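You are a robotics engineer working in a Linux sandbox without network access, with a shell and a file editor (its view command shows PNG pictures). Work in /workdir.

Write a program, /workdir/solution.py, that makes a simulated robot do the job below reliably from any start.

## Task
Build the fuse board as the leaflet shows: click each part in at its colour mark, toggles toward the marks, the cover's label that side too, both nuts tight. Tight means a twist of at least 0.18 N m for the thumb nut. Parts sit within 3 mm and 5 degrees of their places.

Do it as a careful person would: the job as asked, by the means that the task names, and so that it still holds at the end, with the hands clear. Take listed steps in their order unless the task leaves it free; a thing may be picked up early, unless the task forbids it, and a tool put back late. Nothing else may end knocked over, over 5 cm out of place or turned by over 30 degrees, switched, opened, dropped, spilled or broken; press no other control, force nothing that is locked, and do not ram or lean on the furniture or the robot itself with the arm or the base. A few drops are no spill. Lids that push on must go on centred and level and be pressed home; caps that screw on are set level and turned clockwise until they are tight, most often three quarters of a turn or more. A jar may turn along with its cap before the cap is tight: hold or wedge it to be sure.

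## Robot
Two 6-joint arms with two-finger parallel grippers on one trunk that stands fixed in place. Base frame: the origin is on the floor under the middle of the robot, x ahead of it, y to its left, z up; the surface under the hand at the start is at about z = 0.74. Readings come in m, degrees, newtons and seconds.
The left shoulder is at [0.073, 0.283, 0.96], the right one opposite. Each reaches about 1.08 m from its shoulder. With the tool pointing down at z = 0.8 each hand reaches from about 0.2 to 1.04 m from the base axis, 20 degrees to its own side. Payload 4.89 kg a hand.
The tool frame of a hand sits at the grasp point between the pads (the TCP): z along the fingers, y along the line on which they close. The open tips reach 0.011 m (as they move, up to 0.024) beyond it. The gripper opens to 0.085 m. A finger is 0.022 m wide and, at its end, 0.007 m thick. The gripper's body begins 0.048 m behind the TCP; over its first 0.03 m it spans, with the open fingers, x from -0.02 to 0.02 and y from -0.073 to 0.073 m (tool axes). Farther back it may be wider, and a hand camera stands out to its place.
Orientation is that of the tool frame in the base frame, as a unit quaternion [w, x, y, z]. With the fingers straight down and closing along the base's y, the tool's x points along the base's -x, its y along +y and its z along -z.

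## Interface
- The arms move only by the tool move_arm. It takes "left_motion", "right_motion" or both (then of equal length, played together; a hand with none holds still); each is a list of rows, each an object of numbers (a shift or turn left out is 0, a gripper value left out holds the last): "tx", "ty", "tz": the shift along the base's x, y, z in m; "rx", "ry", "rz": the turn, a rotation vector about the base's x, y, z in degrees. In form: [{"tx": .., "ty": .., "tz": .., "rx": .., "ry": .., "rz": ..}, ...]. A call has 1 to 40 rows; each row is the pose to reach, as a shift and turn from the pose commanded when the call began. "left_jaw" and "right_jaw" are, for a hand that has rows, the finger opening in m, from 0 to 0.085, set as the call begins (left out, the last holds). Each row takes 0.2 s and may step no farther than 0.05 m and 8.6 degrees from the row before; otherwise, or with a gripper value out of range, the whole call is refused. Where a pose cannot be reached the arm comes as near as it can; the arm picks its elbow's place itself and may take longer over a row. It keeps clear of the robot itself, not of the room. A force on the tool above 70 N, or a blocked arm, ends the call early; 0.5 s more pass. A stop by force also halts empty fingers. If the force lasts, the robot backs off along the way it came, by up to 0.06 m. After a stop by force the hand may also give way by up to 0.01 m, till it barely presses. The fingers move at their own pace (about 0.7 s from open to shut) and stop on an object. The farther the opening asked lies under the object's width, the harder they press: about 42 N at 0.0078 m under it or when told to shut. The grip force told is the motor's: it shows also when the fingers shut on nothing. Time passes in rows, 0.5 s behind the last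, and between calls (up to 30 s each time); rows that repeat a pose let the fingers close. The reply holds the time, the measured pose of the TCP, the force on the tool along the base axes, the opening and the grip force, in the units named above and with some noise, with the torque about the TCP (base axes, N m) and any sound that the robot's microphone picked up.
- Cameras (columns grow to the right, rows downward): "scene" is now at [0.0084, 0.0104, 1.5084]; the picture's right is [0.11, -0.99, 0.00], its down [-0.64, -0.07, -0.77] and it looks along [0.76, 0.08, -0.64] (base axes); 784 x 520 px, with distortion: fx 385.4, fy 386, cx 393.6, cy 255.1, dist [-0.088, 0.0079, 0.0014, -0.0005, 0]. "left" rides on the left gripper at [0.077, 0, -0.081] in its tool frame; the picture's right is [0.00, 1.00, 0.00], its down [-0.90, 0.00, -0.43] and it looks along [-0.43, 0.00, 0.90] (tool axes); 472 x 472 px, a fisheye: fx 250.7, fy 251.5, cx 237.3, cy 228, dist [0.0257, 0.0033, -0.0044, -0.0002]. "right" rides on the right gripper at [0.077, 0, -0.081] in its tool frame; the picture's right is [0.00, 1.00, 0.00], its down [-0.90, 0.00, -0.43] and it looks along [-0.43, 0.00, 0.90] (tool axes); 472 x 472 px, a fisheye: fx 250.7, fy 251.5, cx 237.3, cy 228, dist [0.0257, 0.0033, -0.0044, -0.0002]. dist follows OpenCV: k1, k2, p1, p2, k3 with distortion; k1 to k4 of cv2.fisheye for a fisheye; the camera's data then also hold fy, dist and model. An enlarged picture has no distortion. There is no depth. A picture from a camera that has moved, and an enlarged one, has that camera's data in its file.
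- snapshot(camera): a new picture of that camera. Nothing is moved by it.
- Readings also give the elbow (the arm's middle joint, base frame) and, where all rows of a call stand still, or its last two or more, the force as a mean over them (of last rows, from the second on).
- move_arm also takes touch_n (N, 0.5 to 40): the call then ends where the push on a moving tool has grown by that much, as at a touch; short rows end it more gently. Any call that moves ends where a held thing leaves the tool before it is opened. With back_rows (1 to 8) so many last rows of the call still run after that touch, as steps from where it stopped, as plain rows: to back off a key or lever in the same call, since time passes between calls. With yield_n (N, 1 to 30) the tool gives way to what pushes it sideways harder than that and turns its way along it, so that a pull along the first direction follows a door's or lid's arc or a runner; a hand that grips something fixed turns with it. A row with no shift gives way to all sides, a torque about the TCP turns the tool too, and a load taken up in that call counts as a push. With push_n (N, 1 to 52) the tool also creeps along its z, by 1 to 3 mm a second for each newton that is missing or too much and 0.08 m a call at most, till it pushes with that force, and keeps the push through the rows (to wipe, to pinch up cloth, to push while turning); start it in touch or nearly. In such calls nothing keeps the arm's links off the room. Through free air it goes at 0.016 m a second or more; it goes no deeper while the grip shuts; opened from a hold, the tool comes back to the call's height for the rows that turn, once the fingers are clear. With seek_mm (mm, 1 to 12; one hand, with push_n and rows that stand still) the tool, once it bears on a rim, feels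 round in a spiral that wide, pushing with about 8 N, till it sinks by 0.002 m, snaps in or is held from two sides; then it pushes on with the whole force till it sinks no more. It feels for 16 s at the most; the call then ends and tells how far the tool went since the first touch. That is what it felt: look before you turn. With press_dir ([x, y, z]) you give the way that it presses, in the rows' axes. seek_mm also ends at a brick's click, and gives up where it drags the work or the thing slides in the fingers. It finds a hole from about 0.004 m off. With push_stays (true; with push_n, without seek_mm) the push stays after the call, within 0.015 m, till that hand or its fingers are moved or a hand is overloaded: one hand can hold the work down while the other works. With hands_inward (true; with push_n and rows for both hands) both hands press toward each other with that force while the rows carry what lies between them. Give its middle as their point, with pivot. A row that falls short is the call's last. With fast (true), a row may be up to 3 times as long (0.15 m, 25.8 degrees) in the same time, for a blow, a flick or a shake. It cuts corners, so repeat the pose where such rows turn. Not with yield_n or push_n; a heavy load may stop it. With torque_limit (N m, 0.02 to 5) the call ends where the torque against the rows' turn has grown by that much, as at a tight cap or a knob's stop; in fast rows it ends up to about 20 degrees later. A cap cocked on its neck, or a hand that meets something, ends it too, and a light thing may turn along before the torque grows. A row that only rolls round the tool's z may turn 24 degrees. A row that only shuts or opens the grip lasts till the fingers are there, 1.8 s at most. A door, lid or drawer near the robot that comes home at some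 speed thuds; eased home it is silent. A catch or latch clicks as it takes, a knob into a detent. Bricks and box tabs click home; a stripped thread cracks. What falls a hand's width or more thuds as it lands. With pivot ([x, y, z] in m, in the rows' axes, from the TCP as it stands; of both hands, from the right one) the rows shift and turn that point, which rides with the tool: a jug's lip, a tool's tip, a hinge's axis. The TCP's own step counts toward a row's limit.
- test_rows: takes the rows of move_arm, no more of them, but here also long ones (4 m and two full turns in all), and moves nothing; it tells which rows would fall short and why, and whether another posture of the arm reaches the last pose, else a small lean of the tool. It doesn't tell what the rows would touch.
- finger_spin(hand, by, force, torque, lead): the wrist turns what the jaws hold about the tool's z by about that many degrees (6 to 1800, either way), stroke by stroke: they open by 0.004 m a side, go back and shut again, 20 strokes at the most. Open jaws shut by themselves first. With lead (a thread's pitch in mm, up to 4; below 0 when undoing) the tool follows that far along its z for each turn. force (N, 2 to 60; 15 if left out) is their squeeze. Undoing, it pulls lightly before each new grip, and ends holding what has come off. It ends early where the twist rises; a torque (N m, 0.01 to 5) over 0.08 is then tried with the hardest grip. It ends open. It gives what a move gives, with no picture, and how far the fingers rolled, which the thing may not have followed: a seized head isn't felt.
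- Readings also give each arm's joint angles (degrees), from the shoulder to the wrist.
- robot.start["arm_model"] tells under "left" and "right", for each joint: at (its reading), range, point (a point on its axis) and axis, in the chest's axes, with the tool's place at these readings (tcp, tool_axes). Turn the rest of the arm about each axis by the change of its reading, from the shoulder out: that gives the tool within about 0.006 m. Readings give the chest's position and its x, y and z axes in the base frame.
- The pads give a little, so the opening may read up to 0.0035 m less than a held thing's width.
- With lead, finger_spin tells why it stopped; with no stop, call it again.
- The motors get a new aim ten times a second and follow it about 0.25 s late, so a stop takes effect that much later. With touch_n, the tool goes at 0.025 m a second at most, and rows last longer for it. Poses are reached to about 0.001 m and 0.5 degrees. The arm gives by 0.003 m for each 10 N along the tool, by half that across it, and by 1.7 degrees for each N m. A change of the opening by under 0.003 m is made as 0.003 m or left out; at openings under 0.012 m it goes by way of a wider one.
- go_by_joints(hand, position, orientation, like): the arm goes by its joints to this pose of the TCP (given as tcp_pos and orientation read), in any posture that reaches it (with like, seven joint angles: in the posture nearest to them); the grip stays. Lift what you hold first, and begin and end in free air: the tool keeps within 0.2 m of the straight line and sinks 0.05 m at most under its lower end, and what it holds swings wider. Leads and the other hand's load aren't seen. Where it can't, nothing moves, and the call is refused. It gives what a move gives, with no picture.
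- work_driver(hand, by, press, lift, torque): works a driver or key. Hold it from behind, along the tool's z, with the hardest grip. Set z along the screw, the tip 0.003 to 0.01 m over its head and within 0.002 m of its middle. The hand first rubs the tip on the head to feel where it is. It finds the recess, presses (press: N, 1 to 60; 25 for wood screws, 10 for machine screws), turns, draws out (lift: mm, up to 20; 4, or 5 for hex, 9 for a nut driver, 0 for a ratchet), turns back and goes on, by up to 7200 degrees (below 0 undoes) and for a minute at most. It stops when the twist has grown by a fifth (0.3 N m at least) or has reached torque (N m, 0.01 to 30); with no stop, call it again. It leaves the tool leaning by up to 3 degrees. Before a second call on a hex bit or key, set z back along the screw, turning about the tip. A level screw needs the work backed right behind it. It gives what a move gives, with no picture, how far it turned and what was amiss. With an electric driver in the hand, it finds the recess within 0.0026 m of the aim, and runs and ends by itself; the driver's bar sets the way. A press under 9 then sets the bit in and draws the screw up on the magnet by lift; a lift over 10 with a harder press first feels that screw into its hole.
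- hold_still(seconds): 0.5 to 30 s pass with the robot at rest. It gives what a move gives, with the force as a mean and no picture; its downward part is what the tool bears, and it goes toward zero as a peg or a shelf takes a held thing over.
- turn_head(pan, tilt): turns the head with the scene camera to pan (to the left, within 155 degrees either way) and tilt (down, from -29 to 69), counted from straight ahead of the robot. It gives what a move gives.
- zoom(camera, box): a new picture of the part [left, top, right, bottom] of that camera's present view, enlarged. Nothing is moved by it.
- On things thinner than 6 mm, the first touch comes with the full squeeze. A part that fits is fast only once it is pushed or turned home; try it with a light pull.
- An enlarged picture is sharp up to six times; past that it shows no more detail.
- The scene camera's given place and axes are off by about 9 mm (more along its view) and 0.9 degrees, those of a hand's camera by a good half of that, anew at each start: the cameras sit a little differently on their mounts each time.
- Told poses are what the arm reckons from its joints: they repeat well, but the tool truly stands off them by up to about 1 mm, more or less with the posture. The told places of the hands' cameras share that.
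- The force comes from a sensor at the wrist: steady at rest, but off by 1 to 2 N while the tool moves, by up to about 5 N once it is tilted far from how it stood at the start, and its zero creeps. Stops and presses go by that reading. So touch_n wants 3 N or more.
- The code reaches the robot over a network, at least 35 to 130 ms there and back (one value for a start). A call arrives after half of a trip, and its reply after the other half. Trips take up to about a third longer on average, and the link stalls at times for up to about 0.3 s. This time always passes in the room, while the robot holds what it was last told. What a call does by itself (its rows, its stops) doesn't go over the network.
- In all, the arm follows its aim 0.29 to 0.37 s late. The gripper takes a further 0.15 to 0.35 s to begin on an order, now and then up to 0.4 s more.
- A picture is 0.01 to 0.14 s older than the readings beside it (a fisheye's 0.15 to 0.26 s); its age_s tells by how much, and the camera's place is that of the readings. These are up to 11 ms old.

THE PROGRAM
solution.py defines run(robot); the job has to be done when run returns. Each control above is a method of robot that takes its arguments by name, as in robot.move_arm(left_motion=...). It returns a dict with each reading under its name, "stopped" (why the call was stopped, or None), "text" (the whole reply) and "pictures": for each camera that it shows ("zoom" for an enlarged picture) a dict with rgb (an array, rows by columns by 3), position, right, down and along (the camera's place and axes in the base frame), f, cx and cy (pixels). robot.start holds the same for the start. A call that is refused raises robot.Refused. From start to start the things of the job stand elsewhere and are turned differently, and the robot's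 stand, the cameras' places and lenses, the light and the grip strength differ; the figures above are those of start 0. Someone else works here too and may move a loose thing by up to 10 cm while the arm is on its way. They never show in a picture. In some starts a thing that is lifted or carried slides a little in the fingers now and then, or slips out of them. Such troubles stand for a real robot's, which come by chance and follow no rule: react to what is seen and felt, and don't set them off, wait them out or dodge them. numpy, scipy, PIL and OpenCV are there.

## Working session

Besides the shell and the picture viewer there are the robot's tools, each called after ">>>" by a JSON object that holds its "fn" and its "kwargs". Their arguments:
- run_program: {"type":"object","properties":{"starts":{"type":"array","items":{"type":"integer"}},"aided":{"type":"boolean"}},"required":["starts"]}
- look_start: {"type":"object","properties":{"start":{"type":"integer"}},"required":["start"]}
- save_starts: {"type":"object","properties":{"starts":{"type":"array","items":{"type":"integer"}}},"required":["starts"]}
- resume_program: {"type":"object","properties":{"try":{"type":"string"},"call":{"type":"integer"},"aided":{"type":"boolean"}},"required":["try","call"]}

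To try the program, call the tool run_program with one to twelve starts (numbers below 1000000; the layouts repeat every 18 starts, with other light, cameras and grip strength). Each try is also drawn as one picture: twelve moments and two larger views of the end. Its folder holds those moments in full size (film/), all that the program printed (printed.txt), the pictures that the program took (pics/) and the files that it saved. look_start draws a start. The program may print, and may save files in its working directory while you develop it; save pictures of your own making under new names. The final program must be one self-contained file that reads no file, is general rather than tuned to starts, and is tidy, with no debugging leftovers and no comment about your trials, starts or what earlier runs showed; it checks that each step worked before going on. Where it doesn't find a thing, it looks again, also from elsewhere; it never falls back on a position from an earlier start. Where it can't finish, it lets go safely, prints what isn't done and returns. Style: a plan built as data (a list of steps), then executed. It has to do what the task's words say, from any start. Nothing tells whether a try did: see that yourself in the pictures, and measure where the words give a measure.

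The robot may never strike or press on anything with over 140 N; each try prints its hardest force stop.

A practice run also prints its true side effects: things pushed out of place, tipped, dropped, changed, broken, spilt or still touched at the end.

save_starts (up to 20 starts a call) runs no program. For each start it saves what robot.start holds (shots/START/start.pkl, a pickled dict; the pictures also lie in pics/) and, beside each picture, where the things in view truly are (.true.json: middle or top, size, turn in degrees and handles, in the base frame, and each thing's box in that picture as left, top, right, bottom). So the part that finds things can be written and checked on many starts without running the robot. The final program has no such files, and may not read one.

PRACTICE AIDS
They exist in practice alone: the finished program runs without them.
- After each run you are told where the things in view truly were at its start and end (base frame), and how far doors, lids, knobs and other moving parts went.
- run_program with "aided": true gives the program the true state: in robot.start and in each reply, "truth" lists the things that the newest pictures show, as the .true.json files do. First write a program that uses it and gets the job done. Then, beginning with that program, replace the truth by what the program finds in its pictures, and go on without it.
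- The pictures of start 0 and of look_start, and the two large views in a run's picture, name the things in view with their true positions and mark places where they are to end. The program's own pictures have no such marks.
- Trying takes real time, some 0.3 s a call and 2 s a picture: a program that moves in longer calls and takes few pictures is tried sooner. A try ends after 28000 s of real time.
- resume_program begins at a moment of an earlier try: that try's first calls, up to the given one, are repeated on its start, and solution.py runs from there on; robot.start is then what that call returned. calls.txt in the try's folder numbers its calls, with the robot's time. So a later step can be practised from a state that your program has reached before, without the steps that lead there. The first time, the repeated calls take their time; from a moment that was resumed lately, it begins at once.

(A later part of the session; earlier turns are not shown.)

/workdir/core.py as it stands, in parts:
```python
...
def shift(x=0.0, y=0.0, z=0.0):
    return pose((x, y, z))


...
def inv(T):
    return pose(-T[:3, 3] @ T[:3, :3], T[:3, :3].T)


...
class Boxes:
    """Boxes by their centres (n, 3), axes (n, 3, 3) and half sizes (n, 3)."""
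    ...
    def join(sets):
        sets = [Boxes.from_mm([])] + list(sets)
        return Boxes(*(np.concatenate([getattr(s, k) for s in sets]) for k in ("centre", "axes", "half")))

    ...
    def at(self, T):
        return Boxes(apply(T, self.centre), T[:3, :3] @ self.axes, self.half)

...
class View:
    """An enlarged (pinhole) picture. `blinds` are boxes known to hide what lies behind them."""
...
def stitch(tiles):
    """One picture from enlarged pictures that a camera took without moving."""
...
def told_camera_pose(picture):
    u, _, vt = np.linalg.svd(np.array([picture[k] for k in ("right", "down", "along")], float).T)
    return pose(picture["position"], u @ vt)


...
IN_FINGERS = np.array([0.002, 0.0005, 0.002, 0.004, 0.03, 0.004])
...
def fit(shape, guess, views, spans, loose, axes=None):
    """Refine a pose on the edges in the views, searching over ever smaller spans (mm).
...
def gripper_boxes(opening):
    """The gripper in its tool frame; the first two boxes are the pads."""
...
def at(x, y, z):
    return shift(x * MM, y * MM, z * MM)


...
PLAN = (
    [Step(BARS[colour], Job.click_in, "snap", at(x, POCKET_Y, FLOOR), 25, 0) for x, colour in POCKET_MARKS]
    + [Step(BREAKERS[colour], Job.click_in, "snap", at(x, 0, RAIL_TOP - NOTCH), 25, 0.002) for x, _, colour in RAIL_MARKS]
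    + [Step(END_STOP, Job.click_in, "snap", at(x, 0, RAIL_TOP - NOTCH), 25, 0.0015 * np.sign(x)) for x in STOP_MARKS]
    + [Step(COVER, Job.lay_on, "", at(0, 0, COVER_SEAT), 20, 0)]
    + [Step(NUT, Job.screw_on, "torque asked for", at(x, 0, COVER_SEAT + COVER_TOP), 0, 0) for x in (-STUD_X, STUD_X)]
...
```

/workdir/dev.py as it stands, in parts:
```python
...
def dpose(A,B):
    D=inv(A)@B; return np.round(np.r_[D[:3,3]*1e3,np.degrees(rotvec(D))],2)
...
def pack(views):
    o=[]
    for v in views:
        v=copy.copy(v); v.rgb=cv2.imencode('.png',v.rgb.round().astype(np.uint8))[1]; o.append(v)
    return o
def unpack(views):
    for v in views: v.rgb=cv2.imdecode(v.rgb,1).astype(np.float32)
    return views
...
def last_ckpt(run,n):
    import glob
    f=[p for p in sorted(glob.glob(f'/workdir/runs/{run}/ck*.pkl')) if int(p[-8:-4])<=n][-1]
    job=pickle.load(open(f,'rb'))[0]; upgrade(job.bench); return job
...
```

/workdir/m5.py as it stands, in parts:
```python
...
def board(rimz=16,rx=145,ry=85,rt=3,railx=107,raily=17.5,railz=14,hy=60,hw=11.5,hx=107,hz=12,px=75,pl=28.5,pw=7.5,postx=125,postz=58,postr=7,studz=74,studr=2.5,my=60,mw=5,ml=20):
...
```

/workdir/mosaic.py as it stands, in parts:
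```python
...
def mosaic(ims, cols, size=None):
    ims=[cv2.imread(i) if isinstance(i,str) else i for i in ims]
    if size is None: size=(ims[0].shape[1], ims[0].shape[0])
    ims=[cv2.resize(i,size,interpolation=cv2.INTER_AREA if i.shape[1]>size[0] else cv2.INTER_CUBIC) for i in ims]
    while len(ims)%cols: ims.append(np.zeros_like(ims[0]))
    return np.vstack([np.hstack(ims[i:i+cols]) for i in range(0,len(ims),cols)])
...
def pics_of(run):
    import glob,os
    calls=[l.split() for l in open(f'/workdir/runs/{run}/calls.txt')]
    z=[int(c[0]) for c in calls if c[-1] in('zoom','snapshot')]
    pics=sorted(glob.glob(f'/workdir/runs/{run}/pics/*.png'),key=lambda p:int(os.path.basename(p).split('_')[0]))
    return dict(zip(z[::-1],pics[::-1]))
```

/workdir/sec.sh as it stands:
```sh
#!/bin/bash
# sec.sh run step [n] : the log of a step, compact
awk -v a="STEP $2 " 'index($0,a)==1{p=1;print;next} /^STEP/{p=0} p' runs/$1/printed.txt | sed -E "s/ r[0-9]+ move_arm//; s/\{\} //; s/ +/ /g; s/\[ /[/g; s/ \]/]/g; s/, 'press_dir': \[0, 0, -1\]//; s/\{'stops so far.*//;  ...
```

```bash
cd /workdir && grep -n -m1 -B9 -A3 "hardest at 105" runs/023_start68/printed.txt | sed -E "s/ r[0-9]+ move_arm//; s/ +/ /g" | cut -c1-420; echo; ./sec.sh 023_start59 11 | grep -v "^ survey\|^HUNT" | sed -n 17,62p | cut -c1-140
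```

```text
352- fit refine #628 d[ 0.21 0.16 0.22 0.15 0.03 -0.02] sup0.75 n197 col[0.78 0.86] f323
353- #629 t954.0 right n3 {} p[0.7217 0.0371 0.8243] F[ 0.6 -0.7 -1.6] M[-0.16 0.05 -0.04] o0.0453 
354- #630 t955.8 right n5 {} p[0.7217 0.0371 0.8222] F[-0.1 -2.6 2.3] M[-0.18 0.06 -0.14] o0.0453 
355- #631 t957.5 right n5 {} p[0.7218 0.0367 0.8209] F[-1.8 -1.8 7.6] M[-0.13 0.05 -0.18] o0.0453 
356- #632 t959.2 right n5 {} p[0.722 0.0367 0.8202] F[-1.4 -2.1 14.8] M[-0.19 0.1 -0.18] o0.0453 
357- #633 t961.0 right n5 {} p[0.7224 0.0369 0.82 ] F[-1.7 -2.6 21. ] M[-0.24 0.25 -0.17] o0.0453 
358- #634 t962.7 right n5 {} p[0.7224 0.0372 0.8193] F[-3. -3. 28.2] M[-0.22 0.47 -0.16] o0.0447 
359- #635 t964.5 right n5 {} p[0.7227 0.0372 0.8188] F[-4.6 -4. 35.1] M[-0.21 0.57 -0.12] o0.0447 
360- #636 t966.2 right n5 {} p[0.7226 0.0373 0.8188] F[-5.9 -4.8 41. ] M[-0.19 0.7 -0.11] o0.0447 
361: #637 t967.8 right n5 {} p[0.7221 0.0374 0.8158] F[-5.1 -1.1 4.4] M[-0.14 -0.04 0. ] o0.0447 stopped in row 5 (right hand): the force on the tool passed its limit at 105 N (the readings are from after the stop); the commanded pose is now the measured one {'heard': 'snap', 'stops so far': '1, the hardest at 105 N'}
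362- #638 t970.3 right n9 {'push_n': 2, 'press_dir': [0, 0, -1]} p[0.7224 0.0374 0.8159] F[-3.6 -0.6 2.3] M[-0.12 -0.19 0. ] o0.0447 {'stops so far': '1, the hardest at 105 N'}
363- #639 t972.1 right n1 {'right_jaw': 0.0563} p[0.7224 0.0373 0.8159] F[0.7 0.7 0.1] M[-0.1 0.11 0.02] o0.0561 {'stops so far': '1, the hardest at 105 N'}
364- #640 t973.2 right n2 {} p[0.7232 0.0374 0.8543] F[ 0.4 0.3 -0.7] M[-0.04 0.07 0. ] o0.0561 {'stops so far': '1, the hardest at 105 N'}

 #1189 t1766.6 right n3 {touch_n: 5} p[0.8317 -0.276 0.7957] F[0.5 -2.2 -0.6] o0.0607 
 #1190 t1768.8 right n2 {touch_n: 5} p[0.8315 -0.2756 0.7652] F[0.4 -1.9 -0.6] o0.0607 
 #1191 t1770.3 right n1 {right_jaw: 0.038} p[0.8315 -0.2755 0.7654] F[0. -2. -0.7] o0.0499 
 #1192 t1771.8 right n4 p[0.8313 -0.2755 0.8605] F[0.1 -1.8 -0.9] o0.0499 
 #1193 t1775.7 right n16 p[0.6141 -0.071 0.8574] F[0.4 0.5 -0.7] o0.0499 
 fit refine #1194 d[0.1 0.65 0.09 0.03 0.19 -0.12] sup0.90 n107 col[0.92 0.99] f481
 #1195 t1780.6 right n4 {touch_n: 5} p[0.6141 -0.0708 0.7659] F[0.7 0.7 -0.6] o0.0499 
 #1196 t1782.6 right n7 {touch_n: 3} p[0.6143 -0.0716 0.7623] F[0.6 0.9 -0.2] o0.0499 TOUCH@7
 #1197 t1783.9 right n1 {right_jaw: 0.0609} p[0.6143 -0.0716 0.7623] F[0.7 1.1 -0.5] o0.0607 
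 #1198 t1785.4 right n4 p[0.6141 -0.0717 0.8534] F[0.5 0.9 -0.9] o0.0607 
PLAN end stop 0.5s right cost1.4 w50 lean 5->5 tcp[10.1 0. 28.] from [0.614 -0.05] to [0.768 0.046] up[0 0 1] F
 #1199 t1789.0 right n12 {right_jaw: 0.061} p[0.6137 -0.0398 0.8539] F[0.3 -0.4 -0.3] o0.0607 
 #1201 t1792.2 right n3 {touch_n: 5} p[0.6141 -0.0417 0.7984] F[0.8 -0.3 -0.1] o0.0607 
 #1202 t1794.4 right n2 {touch_n: 5} p[0.614 -0.0409 0.7678] F[0.4 -0.3 -0.1] o0.0607 
 #1203 t1795.7 right n1 {right_jaw: 0.038} p[0.614 -0.041 0.768] F[0.5 -0.2 0.2] o0.0499 
 #1204 t1797.2 right n4 p[0.614 -0.0412 0.8629] F[0.6 0.1 -0.4] o0.0499 
 #1205 t1799.3 right n7 p[0.7688 0.0567 0.8629] F[0.5 -0.3 -0.5] o0.0499 
 fit refine #1206 d[0.21 -0.02 -0.82 0.07 -1.12 0.06] sup0.82 n101 col[0.98 0.99] f476
 fit examine_board #1210 d[0.04 0.61 -0.01 0.08 -0.35 -0.08] sup0.75 n979 col[0.87 0.77] f651
 #1211 t1803.9 right n4 {touch_n: 5} p[0.7691 0.0567 0.7856] F[0.7 -0.5 -0.3] o0.0499 
 fit refine #1212 d[-1.96 -0.34 -2.06 0.03 -1.43 0.02] sup0.64 n64 col[0.94 0.71] f479
 fit refine #1212 d[0.33 0.23 0.68 -0.03 -0.03 -0.02] sup0.46 n28 col[0.98 0.36] f479
 fit refine #1212 d[-1.55 -0.48 1.52 0.04 -0.34 0.03] sup0.76 n29 col[0.98 0.26] f479
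 fit refine #1212 d[1.09 -0.21 -0.88 -0. -0.22 -0.] sup0.23 n39 col[0.96 0.3] f479
 fit refine #1212 d[1.49 -0.31 -0.96 -0.01 0.23 -0.01] sup0.59 n61 col[0.95 0.66] f479
 fit refine #1212 d[-0.27 -0.01 -0.96 0.02 0.02 0.] sup0.58 n36 col[0.98 0.45] f479
 fit refine #1212 d[0.87 -0.48 -2.24 0. 2.12 0.01] sup0.66 n58 col[0.97 0.59] f479
 #1213 t1806.4 right n5 p[0.7686 0.0619 0.7961] F[0.5 0.3 -0.9] o0.0499 
 #1214 t1808.1 right n5 p[0.7685 0.0621 0.7919] F[0.6 0.2 -0.5] o0.0499 
 #1215 t1809.9 right n5 p[0.7683 0.0621 0.7874] F[0.8 0.5 -0.6] o0.0499 
 #1216 t1811.6 right n5 p[0.7684 0.0622 0.7835] F[0.7 0.4 -0.5] o0.0499 
 #1217 t1813.3 right n5 p[0.7689 0.0621 0.7802] F[1.3 0. 1.] o0.0499 
 #1218 t1815.8 right n9 {push_n: 2} p[0.7689 0.0621 0.7802] F[0.5 0.2 2.4] o0.0499 
 #1219 t1818.3 right n9 {touch_n: 6} p[0.7687 0.062 0.8093] F[0.4 0.4 -0.7] o0.0499 
 #1220 t1819.6 right n3 p[0.7684 0.0621 0.873] F[0.7 0.2 -1.] o0.0499 
 #1221 t1821.1 right n4 p[0.7684 0.0641 0.8736] F[0.9 0.3 -0.8] o0.0499 
 fit refine #1222 d[5.86 0.26 1.64 0.04 -5.63 0.02] sup0.55 n105 col[0.95 0.99] f536
 fit refine #1222 d[6.17 1.03 5.57 -0.03 -5.62 0.06] sup0.51 n118 col[0.99 1.] f536
 fit refine #1222 d[-0.21 -0.06 -0.2 -0. -0.03 0.05] sup0.49 n53 col[1. 0.98] f536
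 fit refine #1222 d[-0.06 0.2 0.59 -0. 0.01 0.04] sup0.53 n55 col[1. 1.] f536
 fit refine #1222 d[-0.34 0.29 1.52 0. -0.08 0.04] sup0.36 n76 col[1. 1.] f536
 fit refine #1222 d[6.35 0.32 7.67 -0.01 -9.94 0.03] sup0.36 n106 col[0.99 0.99] f536
 fit refine #1222 d[0.15 -0.08 -0.3 0.01 0.04 0.04] sup0.51 n53 col[1. 0.97] f536
 fit examine_board #1226 d[0.03 -0.38 0.22 -0.04 -0.16 0.04] sup0.78 n504 col[0.89 0.57] f771
 #1227 t1826.6 right n4 {touch_n: 5} p[0.7687 0.0613 0.7936] F[0.6 0.2 -0.6] o0.0499 
 fit refine #1228 d[2.39 0.04 0.9 0.03 -3.2 0.04] sup0.69 n99 col[0.98 0.9] f522
```

```bash
cd /workdir && ./sec.sh 023_start59 11 | grep -v "^ survey\|^HUNT" | sed -n 63,82p | cut -c1-130; echo ======; ./sec.sh 023_start82 11 | grep -v "^ survey\|^HUNT" | sed -n '/INJECTED/,/does not click/p' | cut -c1-130 | grep -v " n[0-9][0-9] p\[" | tail -52
```

```text
 #1229 t1828.0 right n3 p[0.7686 0.0588 0.7907] F[0.7 0.3 -0.4] o0.0499 
 #1230 t1829.7 right n5 p[0.7688 0.059 0.7865] F[1. 0.2 -0.5] o0.0499 
 #1231 t1831.4 right n5 p[0.7687 0.0588 0.7828] F[0.8 0.3 -0.7] o0.0499 
 #1232 t1833.2 right n5 p[0.7689 0.0589 0.7789] F[0.8 0.1 -0.6] o0.0499 
 #1233 t1834.9 right n5 p[0.7689 0.059 0.7788] F[-0.4 -0.7 6.9] o0.0499 
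 #1234 t1836.6 right n5 p[0.7689 0.0591 0.7788] F[-2.2 -1.3 14.6] o0.0499 
 #1235 t1838.3 right n5 p[0.769 0.0594 0.7787] F[-2. -1.9 18.9] o0.0499 
 #1236 t1840.0 right n5 p[0.7691 0.0595 0.7781] F[-4.5 -2.6 27.6] o0.0499 
 #1237 t1841.7 right n5 p[0.7692 0.0598 0.7761] F[-1.8 0.3 27.9] o0.0499 
 #1238 t1844.2 right n9 {push_n: 2} p[0.769 0.0595 0.776] F[0.6 0.4 2.4] o0.0499 
 #1239 t1846.9 right n9 {touch_n: 6} p[0.7688 0.0594 0.8044] F[0.6 0.5 -1.] o0.0499 
 #1240 t1848.2 right n3 p[0.7686 0.0592 0.8697] F[0.7 0.4 -0.9] o0.0499 
end stop: it does not click
 #1241 t1852.3 right n16 p[0.5997 -0.0506 0.8684] F[0.6 -0.2 -0.8] o0.0499 
 fit refine #1242 d[6.57 0.78 5.67 -0.06 -7.42 0.01] sup0.95 n101 col[0.93 0.99] f510
 #1243 t1857.3 right n5 {touch_n: 5} p[0.6019 -0.0493 0.7719] F[0.4 0.5 -0.4] o0.0499 
 #1244 t1859.7 right n8 {touch_n: 3} p[0.6023 -0.0503 0.7655] F[0.4 0.3 -0.1] o0.0499 
 #1245 t1861.0 right n1 {right_jaw: 0.0609} p[0.6024 -0.0503 0.7656] F[0.4 0. -0.2] o0.0607 
 #1246 t1862.5 right n4 p[0.6022 -0.0501 0.8534] F[0.4 -0.1 -0.5] o0.0607 
 #1247 t1865.0 right n9 p[0.7656 -0.0496 1.0397] F[0.4 0. -0.5] o0.0607 
======
PLAN end stop 1.3s right cost1.4 w50 lean 5->5 tcp[10.1 0. 28.] from [0.621 -0.003] to [0.62 -0.004] up[0 0 1] F
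 #1107 t1702.4 right n17 {right_jaw: 0.061} p[0.6204 0.0067 0.8542] F[0. 0.6 -0.8] o0.0609 
 fit examine #1108 d[0.77 -1.81 -0.19 -0.03 -0.02 0.23] sup0.83 n114 col[0.97 0.96] f664
 #1109 t1705.3 right n2 {touch_n: 5} p[0.6191 0.0063 0.8081] F[-0.3 0.7 -0.8] o0.0609 
 #1110 t1707.4 right n2 {touch_n: 5} p[0.6197 0.0059 0.7775] F[-0.2 0.6 -0.6] o0.0609 
 #1111 t1708.8 right n1 {right_jaw: 0.038} p[0.6197 0.006 0.7777] F[0.1 0.8 -0.4] o0.0499 
 #1112 t1711.3 right n9 {touch_n: 6} p[0.6196 0.0058 0.8073] F[-0.4 0.1 -1.] o0.0499 
 #1113 t1712.6 right n3 p[0.6196 0.0058 0.8624] F[-0.4 0.4 -1.3] o0.0499 
 #1114 t1714.1 right n4 p[0.6194 0.0077 0.8629] F[-0.2 0.2 -1.] o0.0499 
 fit refine #1115 d[-0.13 -0.42 -0.74 -0.04 -1.89 -0.06] sup0.72 n102 col[0.96 0.99] f446
 fit examine_board #1119 d[-0.14 0.1 0.23 0.02 -0.03 0.01] sup0.69 n877 col[0.9 0.74] f627
 #1120 t1718.8 right n4 {touch_n: 5} p[0.6192 0.0086 0.7859] F[-0.3 0.6 -0.5] o0.0499 
 fit refine #1121 d[-2.08 -0.86 -2.47 0. -2.02 -0.01] sup0.69 n62 col[0.78 0.71] f450
 #1122 t1720.2 right n3 p[0.6184 0.0099 0.7877] F[0.1 0.8 -1.2] o0.0499 
 #1123 t1721.9 right n5 p[0.6184 0.0097 0.7831] F[0.1 0.3 -1.] o0.0499 
 #1124 t1723.6 right n5 p[0.6186 0.0099 0.7799] F[0.3 0.6 -0.7] o0.0499 
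 #1125 t1725.3 right n5 p[0.6194 0.0101 0.7767] F[2.7 0.2 1.8] o0.0499 
 #1126 t1727.0 right n5 p[0.6194 0.0104 0.776] F[1.6 -0.6 8.6] o0.0499 
 #1127 t1728.7 right n5 p[0.6194 0.0105 0.776] F[0.9 -2. 14.3] o0.0499 
 #1128 t1730.3 right n5 p[0.6195 0.0109 0.7758] F[-3.9 -3.9 24.8] o0.0499 
 #1129 t1732.0 right n5 p[0.6195 0.0109 0.7755] F[-5.7 -3.1 34.6] o0.0499 
 #1130 t1733.7 right n5 p[0.6197 0.0109 0.7743] F[-6.6 -4.6 40.2] o0.0499 
 #1131 t1735.4 right n5 p[0.6199 0.0111 0.7716] F[-6.7 -3.8 42.3] o0.0499 
 #1132 t1737.9 right n9 {push_n: 2} p[0.6197 0.0103 0.7716] F[2.2 0.3 0.9] o0.0499 
 #1133 t1740.4 right n9 {touch_n: 6} p[0.6179 0.0103 0.8004] F[-0.4 0.5 -1.] o0.0499 
 #1134 t1741.7 right n3 p[0.6184 0.0103 0.8659] F[-0.4 0.4 -1.2] o0.0499 
 #1135 t1743.2 right n4 p[0.6184 0.0119 0.8646] F[-0.4 0.1 -1.1] o0.0499 
 fit refine #1136 d[-0.2 -0.22 -1.22 0.06 0.04 0.04] sup0.32 n103 col[0.82 0.98] f468
 fit refine #1136 d[0.59 0.41 3.44 -0. -0.79 0.06] sup0.25 n118 col[1. 1.] f468
 fit refine #1136 d[-1.63 0.18 1.05 0.01 -0.31 0.06] sup0.28 n75 col[1. 1.] f468
 fit refine #1136 d[6.16 0.09 6.39 0.05 -8.16 0.06] sup0.40 n100 col[0.97 0.98] f468
 fit refine #1136 d[6.23 0.58 2.31 0.06 -3.74 0.06] sup0.43 n115 col[0.98 1.] f468
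 fit refine #1136 d[3.06 0.62 0.89 0.03 -0.08 0.05] sup0.25 n114 col[1. 1.] f468
 fit refine #1136 d[-0.01 -0.05 -0.15 0. 0.02 -0.] sup0.03 n71 col[1. 0.98] f468
 fit examine_board #1138 d[-0.06 -0.22 -0.05 0.08 0.05 0.03] sup0.56 n1042 col[0.85 0.8] f390
 #1139 t1749.5 right n5 {touch_n: 5} p[0.6181 0.0132 0.7958] F[-0.1 0.6 -0.4] o0.0499 
 fit refine #1140 d[1.29 -0. 1.62 0.04 -1.7 0.05] sup0.49 n98 col[0.99 0.92] f509
 fit refine #1140 d[1.56 0.59 2.26 -0.01 -0.67 0.02] sup0.39 n83 col[0.96 0.77] f509
 fit refine #1140 d[-1.35 0.53 2.8 -0.01 -0.84 0.01] sup0.60 n42 col[0.85 0.27] f509
 fit refine #1140 d[1.25 0.66 0.74 -0.01 -0.24 -0.] sup0.13 n67 col[1. 0.69] f509
 fit refine #1140 d[3.69 0.9 1.87 -0.01 0.36 0.02] sup0.24 n85 col[1. 0.82] f509
 fit refine #1140 d[0. 0.1 0.29 -0. -0. 0.] sup0.00 n30 col[1. 0.55] f509
 fit refine #1140 d[0.36 0.55 0.39 -0.02 -0.08 -0.] sup0.28 n40 col[1. 0.53] f509
 #1141 t1751.5 right n3 p[0.6183 0.0115 0.7938] F[-0.3 0.7 -0.8] o0.0499 
 #1142 t1753.2 right n5 p[0.6182 0.0115 0.7897] F[-0.1 0.6 -0.7] o0.0499 
 #1143 t1754.9 right n5 p[0.6183 0.0115 0.7855] F[-0.3 0.3 -0.9] o0.0499 
 #1144 t1756.6 right n5 p[0.6182 0.0115 0.7816] F[-0.1 0.2 -0.9] o0.0499 
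 #1145 t1758.3 right n5 p[0.6185 0.0116 0.7779] F[0.2 0.8 -1.] o0.0499 
 #1146 t1760.8 right n9 {push_n: 2} p[0.6191 0.0114 0.775] F[2.9 0.9 1.] o0.0499 
 #1147 t1763.3 right n9 {touch_n: 6} p[0.6184 0.0115 0.8038] F[-0.3 0.8 -1.8] o0.0499 
 #1148 t1764.6 right n3 p[0.6186 0.0114 0.8717] F[0.3 0.3 -1.1] o0.0499 
end stop: it does not click
```

```bash
cd /workdir && ls runs/023_start59/f1206* runs/023_start59/f1212* runs/023_start59/f1222* ; python3 - <<'E'
import cv2,numpy as np
R='/workdir/runs/023_start59/'
fs=['f1206_refine.jpg','f1212_refine.jpg','f1212_refine__.jpg','f1222_refine.jpg']
ims=[cv2.imread(R+f) for f in fs]
cv2.imwrite('/workdir/v/a.png',np.hstack([cv2.resize(i,(400,int(400*i.shape[0]/i.shape[1])))[:400] for i in ims]))
E
```

```text
runs/023_start59/f1206_refine.jpg
runs/023_start59/f1212_refine.jpg
runs/023_start59/f1212_refine_.jpg
runs/023_start59/f1212_refine__.jpg
runs/023_start59/f1212_refine___.jpg
runs/023_start59/f1212_refine____.jpg
runs/023_start59/f1212_refine_____.jpg
runs/023_start59/f1212_refine______.jpg
runs/023_start59/f1222_refine.jpg
runs/023_start59/f1222_refine_.jpg
runs/023_start59/f1222_refine__.jpg
runs/023_start59/f1222_refine___.jpg
runs/023_start59/f1222_refine____.jpg
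runs/023_start59/f1222_refine_____.jpg
runs/023_start59/f1222_refine______.jpgTraceback (most recent call last):
  File "<stdin>", line 5, in <module>
    return _nx.concatenate(arrs, 1, dtype=dtype, casting=casting)
           ~~~~~~~~~~~~~~~^^^^^^^^^^^^^^^^^^^^^^^^^^^^^^^^^^^^^^^
ValueError: all the input array dimensions except for the concatenation axis must match exactly, but along dimension 0, the array at index 0 has size 400 and the array at index 3 has size 399
```

View /workdir/v/a.png

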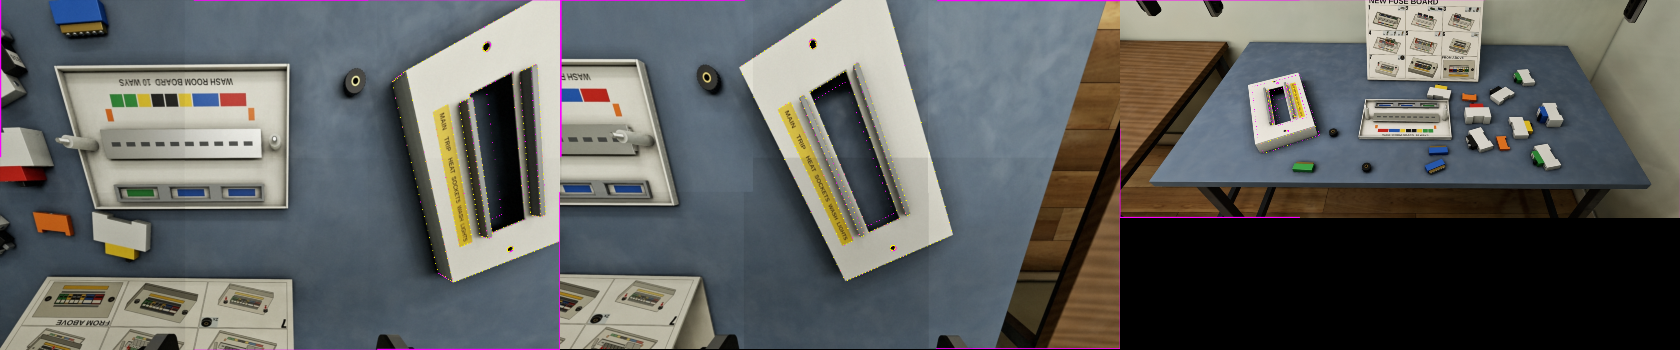

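```bash
cd /workdir && python3 - <<'E'
import cv2,numpy as np
fs=['59/f1206_refine.jpg','59/f1212_refine.jpg','59/f1222_refine.jpg','82/f1121_refine.jpg']
ims=[cv2.imread('/workdir/runs/023_start'+f) for f in fs]
cv2.imwrite('/workdir/v/a.png',np.hstack([cv2.resize(i,(430,430)) for i in ims]))
E
cat > t28.py <<'E'
"""in-finger fits just before each push, by step"""
import re,glob,sys,numpy as np,collections
S=collections.defaultdict(list)
for f in sorted(glob.glob('runs/0[12]*/printed.txt')):
    if f[5:8]<'015': continue
    L=open(f).read().split('\n'); step=None; after=False
    for i,l in enumerate(L):
        if l.startswith('STEP'): step=int(l.split()[1]); after=False
        if 'fit examine_board' in l: after=True
        if 'fit refine' in l and after and 'touch_n' in L[i-1]:
            d=np.array(re.search(r'd\[([^]]*)\]',l)[1].split(),float); sup=float(re.search(r'sup(\S+)',l)[1]); n=int(re.search(r' n(\d+)',l)[1])
            S[step].append((f[5:16],d,sup,n)); after=False
for s in sorted(S):
    D=np.array([r[1] for r in S[s]]); m=np.linalg.norm(D[:,:3],axis=1)
    print(s,len(D),'median',np.median(m).round(2),'>1.5mm',[(r[0][:3]+r[0][9:],r[1][[0,1,2,4]].round(1).tolist(),r[2],r[3]) for r,k in zip(S[s],m) if k>1.5][:7], 'low',sum(r[2]<.65 for r in S[s]))
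E
python3 t28.py | cut -c1-420
```

```text
0 27 median 0.42 >1.5mm [('01651', [0.0, 3.8, 1.4, -0.0], 0.69, 153), ('02266', [0.1, 3.2, 1.2, 0.0], 0.61, 154), ('02359', [0.0, 3.7, 1.5, 0.0], 0.84, 153)] low 1
1 23 median 0.54 >1.5mm [('02266', [0.1, 3.2, 0.9, 0.0], 0.76, 157)] low 0
2 23 median 0.46 >1.5mm [] low 0
3 22 median 0.26 >1.5mm [] low 0
4 21 median 0.21 >1.5mm [] low 0
5 24 median 0.19 >1.5mm [] low 0
6 22 median 0.17 >1.5mm [] low 0
7 24 median 0.46 >1.5mm [] low 0
8 21 median 0.33 >1.5mm [('01529', [2.5, -0.1, -2.5, -4.7], 0.33, 203)] low 1
9 28 median 0.24 >1.5mm [] low 0
10 21 median 0.18 >1.5mm [] low 0
11 27 median 0.63 >1.5mm [('01522', [1.5, 1.2, -2.4, 1.9], 0.95, 88), ('02266', [-0.7, -1.5, -0.8, -1.3], 0.81, 79), ('02359', [-2.0, -0.3, -2.1, -1.4], 0.64, 64), ('02359', [2.4, 0.0, 0.9, -3.2], 0.69, 99), ('02382', [-2.1, -0.9, -2.5, -2.0], 0.69, 62), ('02382', [1.3, -0.0, 1.6, -1.7], 0.49, 98), ('02382', [2.1, -0.1, 0.9, 0.3], 0.73, 85)] low 2
12 22 median 0.36 >1.5mm [] low 0
13 23 median 0.08 >1.5mm [] low 0
14 22 median 0.14 >1.5mm [] low 0
15 18 median 0.18 >1.5mm [] low 0
```

View /workdir/v/a.png

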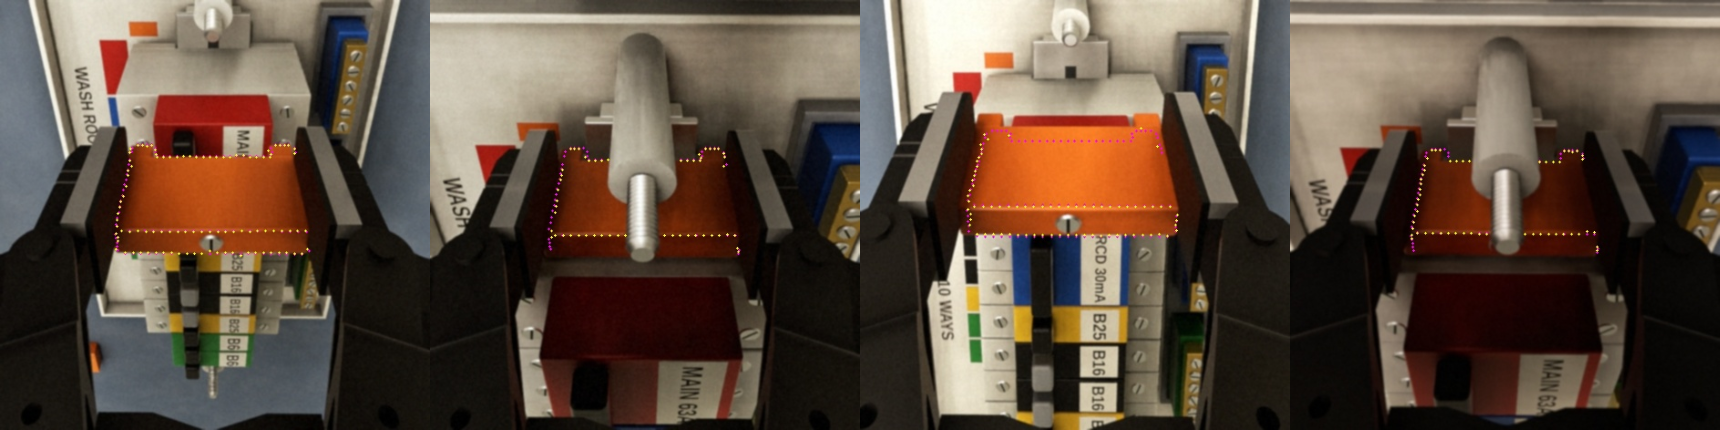

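```bash
cd /workdir && cat > t29.py <<'E'
"""collect pairs of in-finger looks (hover, low) from logged runs"""
from dev import *
import re,glob,json,mosaic,sys
out=[]
for f in sorted(glob.glob('runs/0[12]*/printed.txt')):
    run=f.split('/')[1]
    if run[:3] not in('015','016','022','023'): continue
    L=open(f).read().split('\n'); P=mosaic.pics_of(run); step=None; after=False; hover=None; looks=[]
    for i,l in enumerate(L):
        if l.startswith('STEP'): step=int(l.split()[1]); after=False
        m=re.match(r'  #(\d+) t\S+ r\d+ move_arm (\w+)',l)
        if m: hand=m[2]
        if 'fit examine_board' in l: after=True
        if 'fit refine' in l and 'fit refine' not in L[i-1]:
            n=int(re.search(r'#(\d+)',l)[1])
            if after and 'touch_n' in L[i-1]: looks.append((step,hand,hover,n,l.strip()))
            else: hover=n
            after=False
    cks=sorted(glob.glob(f'runs/{run}/ck*.pkl'))
    for step,hand,n1,n2,l in looks:
        if step>12: continue
        try: job=last_ckpt(run,n2)
        except Exception as e: print(run,e); continue
        later=[p for p in cks if int(p[-8:-4])>n2]
        b=job.bench; board=pickle.load(open(later[0],'rb'))[0].bench.board[hand] if later else b.board[hand]
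        S=PLAN[step]; V=[]
        for n in (n1,n2):
            tiles=[]; k=n
            while k in P and 'zoom' in P[k] and len(tiles)<4:
                d=json.load(open(P[k][:-3]+'json')); d['rgb']=cv2.imread(P[k])[...,::-1]; tiles.insert(0,d); k-=1
            tool=told_camera_pose(tiles[0])@inv(job.rig.perch[hand])
            w=[.056,.045,.05][(step>2)+(step>10)]
            v=View(stitch(tiles),job.rig.cameras[hand],Boxes.join([gripper_boxes(w).at(tool),b.assembly.solid.at(board)]))
            V.append((tool,pack([v])[0]))
        held=inv(V[1][0])@board@shift(S.aside,0,.008)@S.seat
        out.append((run,step,n1,n2,held,V,l))
    print(run,len(looks),flush=True)
    pickle.dump(out,open(f'v/looks_{run}.pkl','wb')); out=[]
E
time python3 t29.py 2>&1 | tr '\n' ';'; du -sh v
```

```text
015_start20 16;015_start22 15;015_start24 13;015_start29 14;015_start33 17;015_start34 15;016_start40 16;016_start47 17;016_start48 16;016_start51 18;016_start55 16;016_start57 16;022_start59 16;022_start62 18;022_start63 16;022_start66 15;022_start68 15;022_start71 16;023_start59 22;023_start68 20;023_start75 19;023_start82 22;192M	v
real	0m17.071s
user	0m13.013s
sys	0m1.293s
```

```bash
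cd /workdir && cat > t30.py <<'E'
from dev import *
import glob,sys
rows=[]
for f in sorted(glob.glob('v/looks_*.pkl'))[int(sys.argv[1])::2]:
    for run,step,n1,n2,held,V,l in pickle.load(open(f,'rb')):
        shape=PLAN[step].kind.shape; (t1,v1),(t2,v2)=V; unpack([v1,v2])
        f1=fit(shape,t1@held,[v1],(3,1.8,1.2,.8),IN_FINGERS,t1[:3,:3]); h=inv(t1)@f1.T
        free=fit(shape,t2@h,[v2],(3,1.8,1.2,.8),IN_FINGERS,t2[:3,:3])
        stay=fit(shape,t2@h,[v2],(1.2,.8),IN_FINGERS/1000,t2[:3,:3])
        near=fit(shape,t2@h,[v2],(1.2,.8),IN_FINGERS/20,t2[:3,:3])
        d=dpose(t2@h,free.T); e=dpose(t2@h,near.T)
        rows.append((run,step,n2,f1.support,stay.support,near.support,free.support,stay.count,free.count,d,e))
pickle.dump(rows,open(f'v/rows{sys.argv[1]}.pkl','wb'))
E
python3 t30.py 0 & python3 t30.py 1; wait; python3 - <<'E'
import pickle,numpy as np
rows=sum((pickle.load(open(f'/workdir/v/rows{k}.pkl','rb')) for k in (0,1)),[])
print(len(rows))
for r in sorted(rows,key=lambda r:-np.linalg.norm(r[9][:3]))[:22]:
    print(r[0][:3],r[0][9:],r[1],r[2],'hover %.2f stay %.2f near %.2f free %.2f'%r[3:7],r[7:9],r[9][[0,1,2,3,4]],np.linalg.norm(r[10][:3]).round(1))
print('gain free-near', np.percentile([r[6]-r[5] for r in rows],[50,90,97,99,100]).round(2), 'near',np.percentile([r[5] for r in rows],[0,1,3,10,50]).round(2))
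for r in sorted(rows,key=lambda r:r[5]-r[6])[:6]:
    print(r[0][:3],r[0][9:],r[1],r[2],'hover %.2f stay %.2f near %.2f free %.2f'%r[3:7],r[7:9],r[9][[0,1,2,3,4]],np.linalg.norm(r[10][:3]).round(1))
E
```

```text
305
023 59 0 139 hover 0.92 stay 0.91 near 0.91 free 0.83 (154, 153) [-0.07 -3.71  1.55 -5.31 -0.03] 0.0
015 29 8 1107 hover 0.82 stay 0.26 near 0.26 free 0.36 (199, 201) [ 1.97  0.06 -3.45  0.08 -3.44] 0.1
022 66 0 154 hover 0.88 stay 0.86 near 0.87 free 0.60 (155, 153) [-0.09 -3.33  1.24 -5.09  0.07] 0.0
022 66 1 188 hover 0.92 stay 0.92 near 0.92 free 0.76 (157, 157) [-0.1  -3.26  0.92 -6.18 -0.01] 0.0
016 51 11 921 hover 0.88 stay 0.77 near 0.77 free 0.70 (82, 63) [ 2.24  1.01 -2.24  0.02  1.81] 0.0
016 51 0 140 hover 0.92 stay 0.89 near 0.90 free 0.70 (155, 154) [ 0.13 -2.84  1.14 -4.    0.01] 0.0
023 59 11 1303 hover 0.86 stay 0.72 near 0.72 free 0.88 (83, 81) [ 1.17  1.18 -1.33  0.06  1.52] 0.0
023 82 11 1211 hover 0.81 stay 0.76 near 0.74 free 0.74 (86, 86) [-1.76  0.23  0.79  0.   -0.33] 0.1
015 22 1 625 hover 0.73 stay 0.67 near 0.68 free 0.68 (142, 140) [0.55 0.16 1.78 0.01 0.32] 0.0
015 22 0 393 hover 0.79 stay 0.77 near 0.77 free 0.79 (150, 150) [-0.9  -0.13  1.33 -0.03  0.42] 0.0
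023 82 11 1140 hover 0.45 stay 0.43 near 0.31 free 0.46 (106, 99) [-0.82 -0.01  1.19 -0.03  1.41] 0.0
015 20 0 218 hover 0.26 stay 0.29 near 0.28 free 0.44 (150, 150) [-0.33 -0.97  0.56  0.01  0.2 ] 0.0
015 20 0 143 hover 0.75 stay 0.75 near 0.75 free 0.79 (141, 142) [-0.08 -0.73  0.86  0.13  0.03] 0.1
016 51 2 576 hover 0.66 stay 0.59 near 0.61 free 0.70 (150, 150) [-0.82  0.05  0.76  0.09  1.1 ] 0.0
016 51 2 499 hover 0.81 stay 0.56 near 0.57 free 0.72 (157, 157) [-0.08 -0.97  0.49 -3.18 -0.03] 0.1
015 34 1 318 hover 0.92 stay 0.87 near 0.86 free 0.92 (154, 156) [-0.07 -0.76  0.75 -0.47  0.  ] 0.1
023 82 7 772 hover 0.57 stay 0.58 near 0.59 free 0.71 (190, 188) [0.21 0.1  1.04 0.05 0.74] 0.0
023 68 7 667 hover 0.77 stay 0.63 near 0.64 free 0.74 (182, 182) [0.58 0.07 0.8  0.03 0.12] 0.1
023 82 1 268 hover 0.91 stay 0.81 near 0.83 free 0.92 (158, 158) [-0.06 -0.79  0.58 -1.19 -0.03] 0.0
023 68 7 771 hover 0.74 stay 0.70 near 0.70 free 0.75 (182, 183) [0.57 0.04 0.77 0.09 0.07] 0.1
016 51 0 217 hover 0.88 stay 0.89 near 0.86 free 0.90 (154, 154) [ 0.12 -0.64  0.62 -0.21  0.03] 0.0
016 48 7 702 hover 0.73 stay 0.65 near 0.65 free 0.71 (182, 182) [ 0.23 -0.28  0.81 -0.19  0.4 ] 0.0
gain free-near [0.01 0.05 0.09 0.15 0.16] near [0.26 0.45 0.6  0.7  0.79]
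015 20 0 218 hover 0.26 stay 0.29 near 0.28 free 0.44 (150, 150) [-0.33 -0.97  0.56  0.01  0.2 ] 0.0
023 59 11 1303 hover 0.86 stay 0.72 near 0.72 free 0.88 (83, 81) [ 1.17  1.18 -1.33  0.06  1.52] 0.0
023 82 11 1140 hover 0.45 stay 0.43 near 0.31 free 0.46 (106, 99) [-0.82 -0.01  1.19 -0.03  1.41] 0.0
016 51 2 499 hover 0.81 stay 0.56 near 0.57 free 0.72 (157, 157) [-0.08 -0.97  0.49 -3.18 -0.03] 0.1
023 82 7 772 hover 0.57 stay 0.58 near 0.59 free 0.71 (190, 188) [0.21 0.1  1.04 0.05 0.74] 0.0
023 82 6 603 hover 0.67 stay 0.65 near 0.64 free 0.74 (196, 183) [ 0.29  0.26  0.34  0.14 -0.01] 0.1
```

```bash
cd /workdir && cat > t30.py <<'E'
from dev import *
import glob,sys
rows=[]
for f in sorted(glob.glob('v/looks_*.pkl'))[int(sys.argv[1])::2]:
    for run,step,n1,n2,held,V,l in pickle.load(open(f,'rb')):
        shape=PLAN[step].kind.shape; (t1,v1),(t2,v2)=V; unpack([v1,v2])
        f1=fit(shape,t1@held,[v1],(3,1.8,1.2,.8),IN_FINGERS,t1[:3,:3]); h=inv(t1)@f1.T
        free=fit(shape,t2@h,[v2],(3,1.8,1.2,.8),IN_FINGERS,t2[:3,:3])
        stay=fit(shape,t2@h,[v2],(.8,),IN_FINGERS/1000,t2[:3,:3])
        near=fit(shape,t2@h,[v2],(1.2,.8),IN_FINGERS,t2[:3,:3])
        d=dpose(t2@h,free.T); e=dpose(t2@h,near.T)
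        rows.append((run,step,n2,f1.support,stay.support,near.support,free.support,stay.count,free.count,d,e,dpose(t1@held,f1.T)))
pickle.dump(rows,open(f'v/rows{sys.argv[1]}.pkl','wb'))
E
python3 t30.py 0 & python3 t30.py 1; wait; python3 - <<'E'
import pickle,numpy as np
np.set_printoptions(precision=1,suppress=True)
rows=sum((pickle.load(open(f'/workdir/v/rows{k}.pkl','rb')) for k in (0,1)),[])
def show(r): print(r[0][:3],r[0][9:],r[1],r[2],'hover %.2f stay %.2f near %.2f free %.2f'%r[3:7],r[7:9],'free',r[9][[0,1,2,4]],'near',r[10][[0,1,2,4]],'h',r[11][[0,1,2,4]])
for r in rows:
    if r[1]==11 and (r[0]>'022_start65' or np.linalg.norm(r[9][:3])>1): show(r)
print()
for r in sorted(rows,key=lambda r:-np.linalg.norm(r[10][:3]))[:8]: show(r)
E
```

```text
022 68 11 1942 hover 0.88 stay 0.86 near 0.87 free 0.86 (92, 93) free [ 0.  -0.1  0.1 -0.2] near [ 0.  -0.1  0.1 -0.3] h [-0.3 -0.4 -0.5  0.6]
023 59 11 1212 hover 0.92 stay 0.91 near 0.91 free 0.91 (81, 80) free [-0.1 -0.1  0.2 -0.3] near [-0.1 -0.1  0.2 -0.3] h [ 1.4 -0.3 -0.1  0.5]
023 59 11 1228 hover 0.50 stay 0.69 near 0.70 free 0.65 (100, 99) free [-0.8 -0.   0.3  1. ] near [-0.6  0.   0.2  0.9] h [-1.4  0.3  1.6  3.2]
023 59 11 1303 hover 0.86 stay 0.72 near 0.81 free 0.88 (83, 81) free [ 1.2  1.2 -1.3  1.5] near [ 0.2 -0.5 -0.3  0.7] h [-0.9 -0.1  0.2  0.7]
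023 75 11 1366 hover 0.84 stay 0.73 near 0.78 free 0.78 (81, 82) free [-0.2 -0.2  0.2  0.2] near [-0.2 -0.2  0.3  0.1] h [-0.4  0.3 -0.6 -0.3]
016 51 11 921 hover 0.88 stay 0.77 near 0.77 free 0.70 (82, 63) free [ 2.2  1.  -2.2  1.8] near [-0.  -0.2  0.1  0. ] h [-0.  -0.  -0.1  0.6]
022 66 11 1490 hover 0.88 stay 0.84 near 0.86 free 0.86 (79, 78) free [-0.5  0.1  0.6 -0.3] near [-0.5  0.1  0.6 -0.3] h [-1.1  1.6 -1.7  1.5]
022 66 11 1611 hover 0.93 stay 0.93 near 0.95 free 0.95 (98, 98) free [ 0.1  0.1 -0.3  0.3] near [ 0.1  0.1 -0.3  0.3] h [ 0.8  0.3 -0.1  0.3]
022 71 11 709 hover 0.89 stay 0.90 near 0.93 free 0.91 (80, 81) free [ 0.2 -0.1 -0.2  0.1] near [ 0.2 -0.1 -0.2  0.1] h [ 0.2  0.2 -0.8  1. ]
023 68 11 1056 hover 0.86 stay 0.85 near 0.85 free 0.84 (97, 98) free [-0.  -0.1 -0.  -0.1] near [-0.  -0.1  0.  -0.1] h [-0.5  0.1 -0.8  0.8]
023 68 11 1155 hover 0.87 stay 0.82 near 0.85 free 0.84 (90, 91) free [-0.1 -0.   0.1 -0.3] near [-0.1 -0.   0.1 -0.3] h [ 0.   0.2 -0.2  0.2]
023 82 11 1008 hover 0.88 stay 0.94 near 0.93 free 0.93 (87, 87) free [ 0.3  0.1 -0.2  0.1] near [ 0.3  0.1 -0.2  0.1] h [0.7 0.7 0.6 0. ]
023 82 11 1121 hover 0.83 stay 0.89 near 0.87 free 0.89 (87, 85) free [-0.5 -0.2  0.5 -0.3] near [-0.4 -0.1  0.4 -0.2] h [ 0.8 -0.1  0.4  0.3]
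023 82 11 1140 hover 0.45 stay 0.43 near 0.45 free 0.46 (106, 99) free [-0.8 -0.   1.2  1.4] near [-0.7 -0.1  1.1  1.5] h [-0.1 -0.1  0.6  0.8]
023 82 11 1211 hover 0.81 stay 0.76 near 0.72 free 0.74 (86, 86) free [-1.8  0.2  0.8 -0.3] near [-0.6  0.2  0.5 -0.7] h [0.5 0.2 0.4 0.1]

015 22 1 625 hover 0.73 stay 0.67 near 0.72 free 0.68 (142, 140) free [0.6 0.2 1.8 0.3] near [0.5 0.1 1.7 0.3] h [-2.   1.2 -1.7 -0.5]
015 22 0 393 hover 0.79 stay 0.77 near 0.79 free 0.79 (150, 150) free [-0.9 -0.1  1.3  0.4] near [-0.9 -0.1  1.3  0.4] h [-0.9 -1.5 -1.2 -0. ]
023 82 11 1140 hover 0.45 stay 0.43 near 0.45 free 0.46 (106, 99) free [-0.8 -0.   1.2  1.4] near [-0.7 -0.1  1.1  1.5] h [-0.1 -0.1  0.6  0.8]
015 33 9 862 hover 0.45 stay 0.47 near 0.48 free 0.47 (190, 190) free [0.2 0.1 0.8 0.4] near [ 0.4 -0.1  1.2  0.5] h [ 0.3  0.2 -0.2 -0.2]
015 20 0 143 hover 0.75 stay 0.75 near 0.79 free 0.79 (141, 142) free [-0.1 -0.7  0.9  0. ] near [-0.1 -0.8  0.9  0. ] h [-0.1 -0.8  0.9  0. ]
016 51 2 499 hover 0.81 stay 0.56 near 0.72 free 0.72 (157, 157) free [-0.1 -1.   0.5 -0. ] near [-0.1 -1.   0.5 -0. ] h [-0.3  2.9 -0.9  0. ]
016 51 2 576 hover 0.66 stay 0.59 near 0.69 free 0.70 (150, 150) free [-0.8  0.1  0.8  1.1] near [-0.8  0.1  0.7  1. ] h [-1.4  1.  -0.3  0.3]
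015 34 1 318 hover 0.92 stay 0.87 near 0.92 free 0.92 (154, 156) free [-0.1 -0.8  0.8  0. ] near [-0.1 -0.8  0.8  0. ] h [-0.  -0.6 -0.2  0. ]
```

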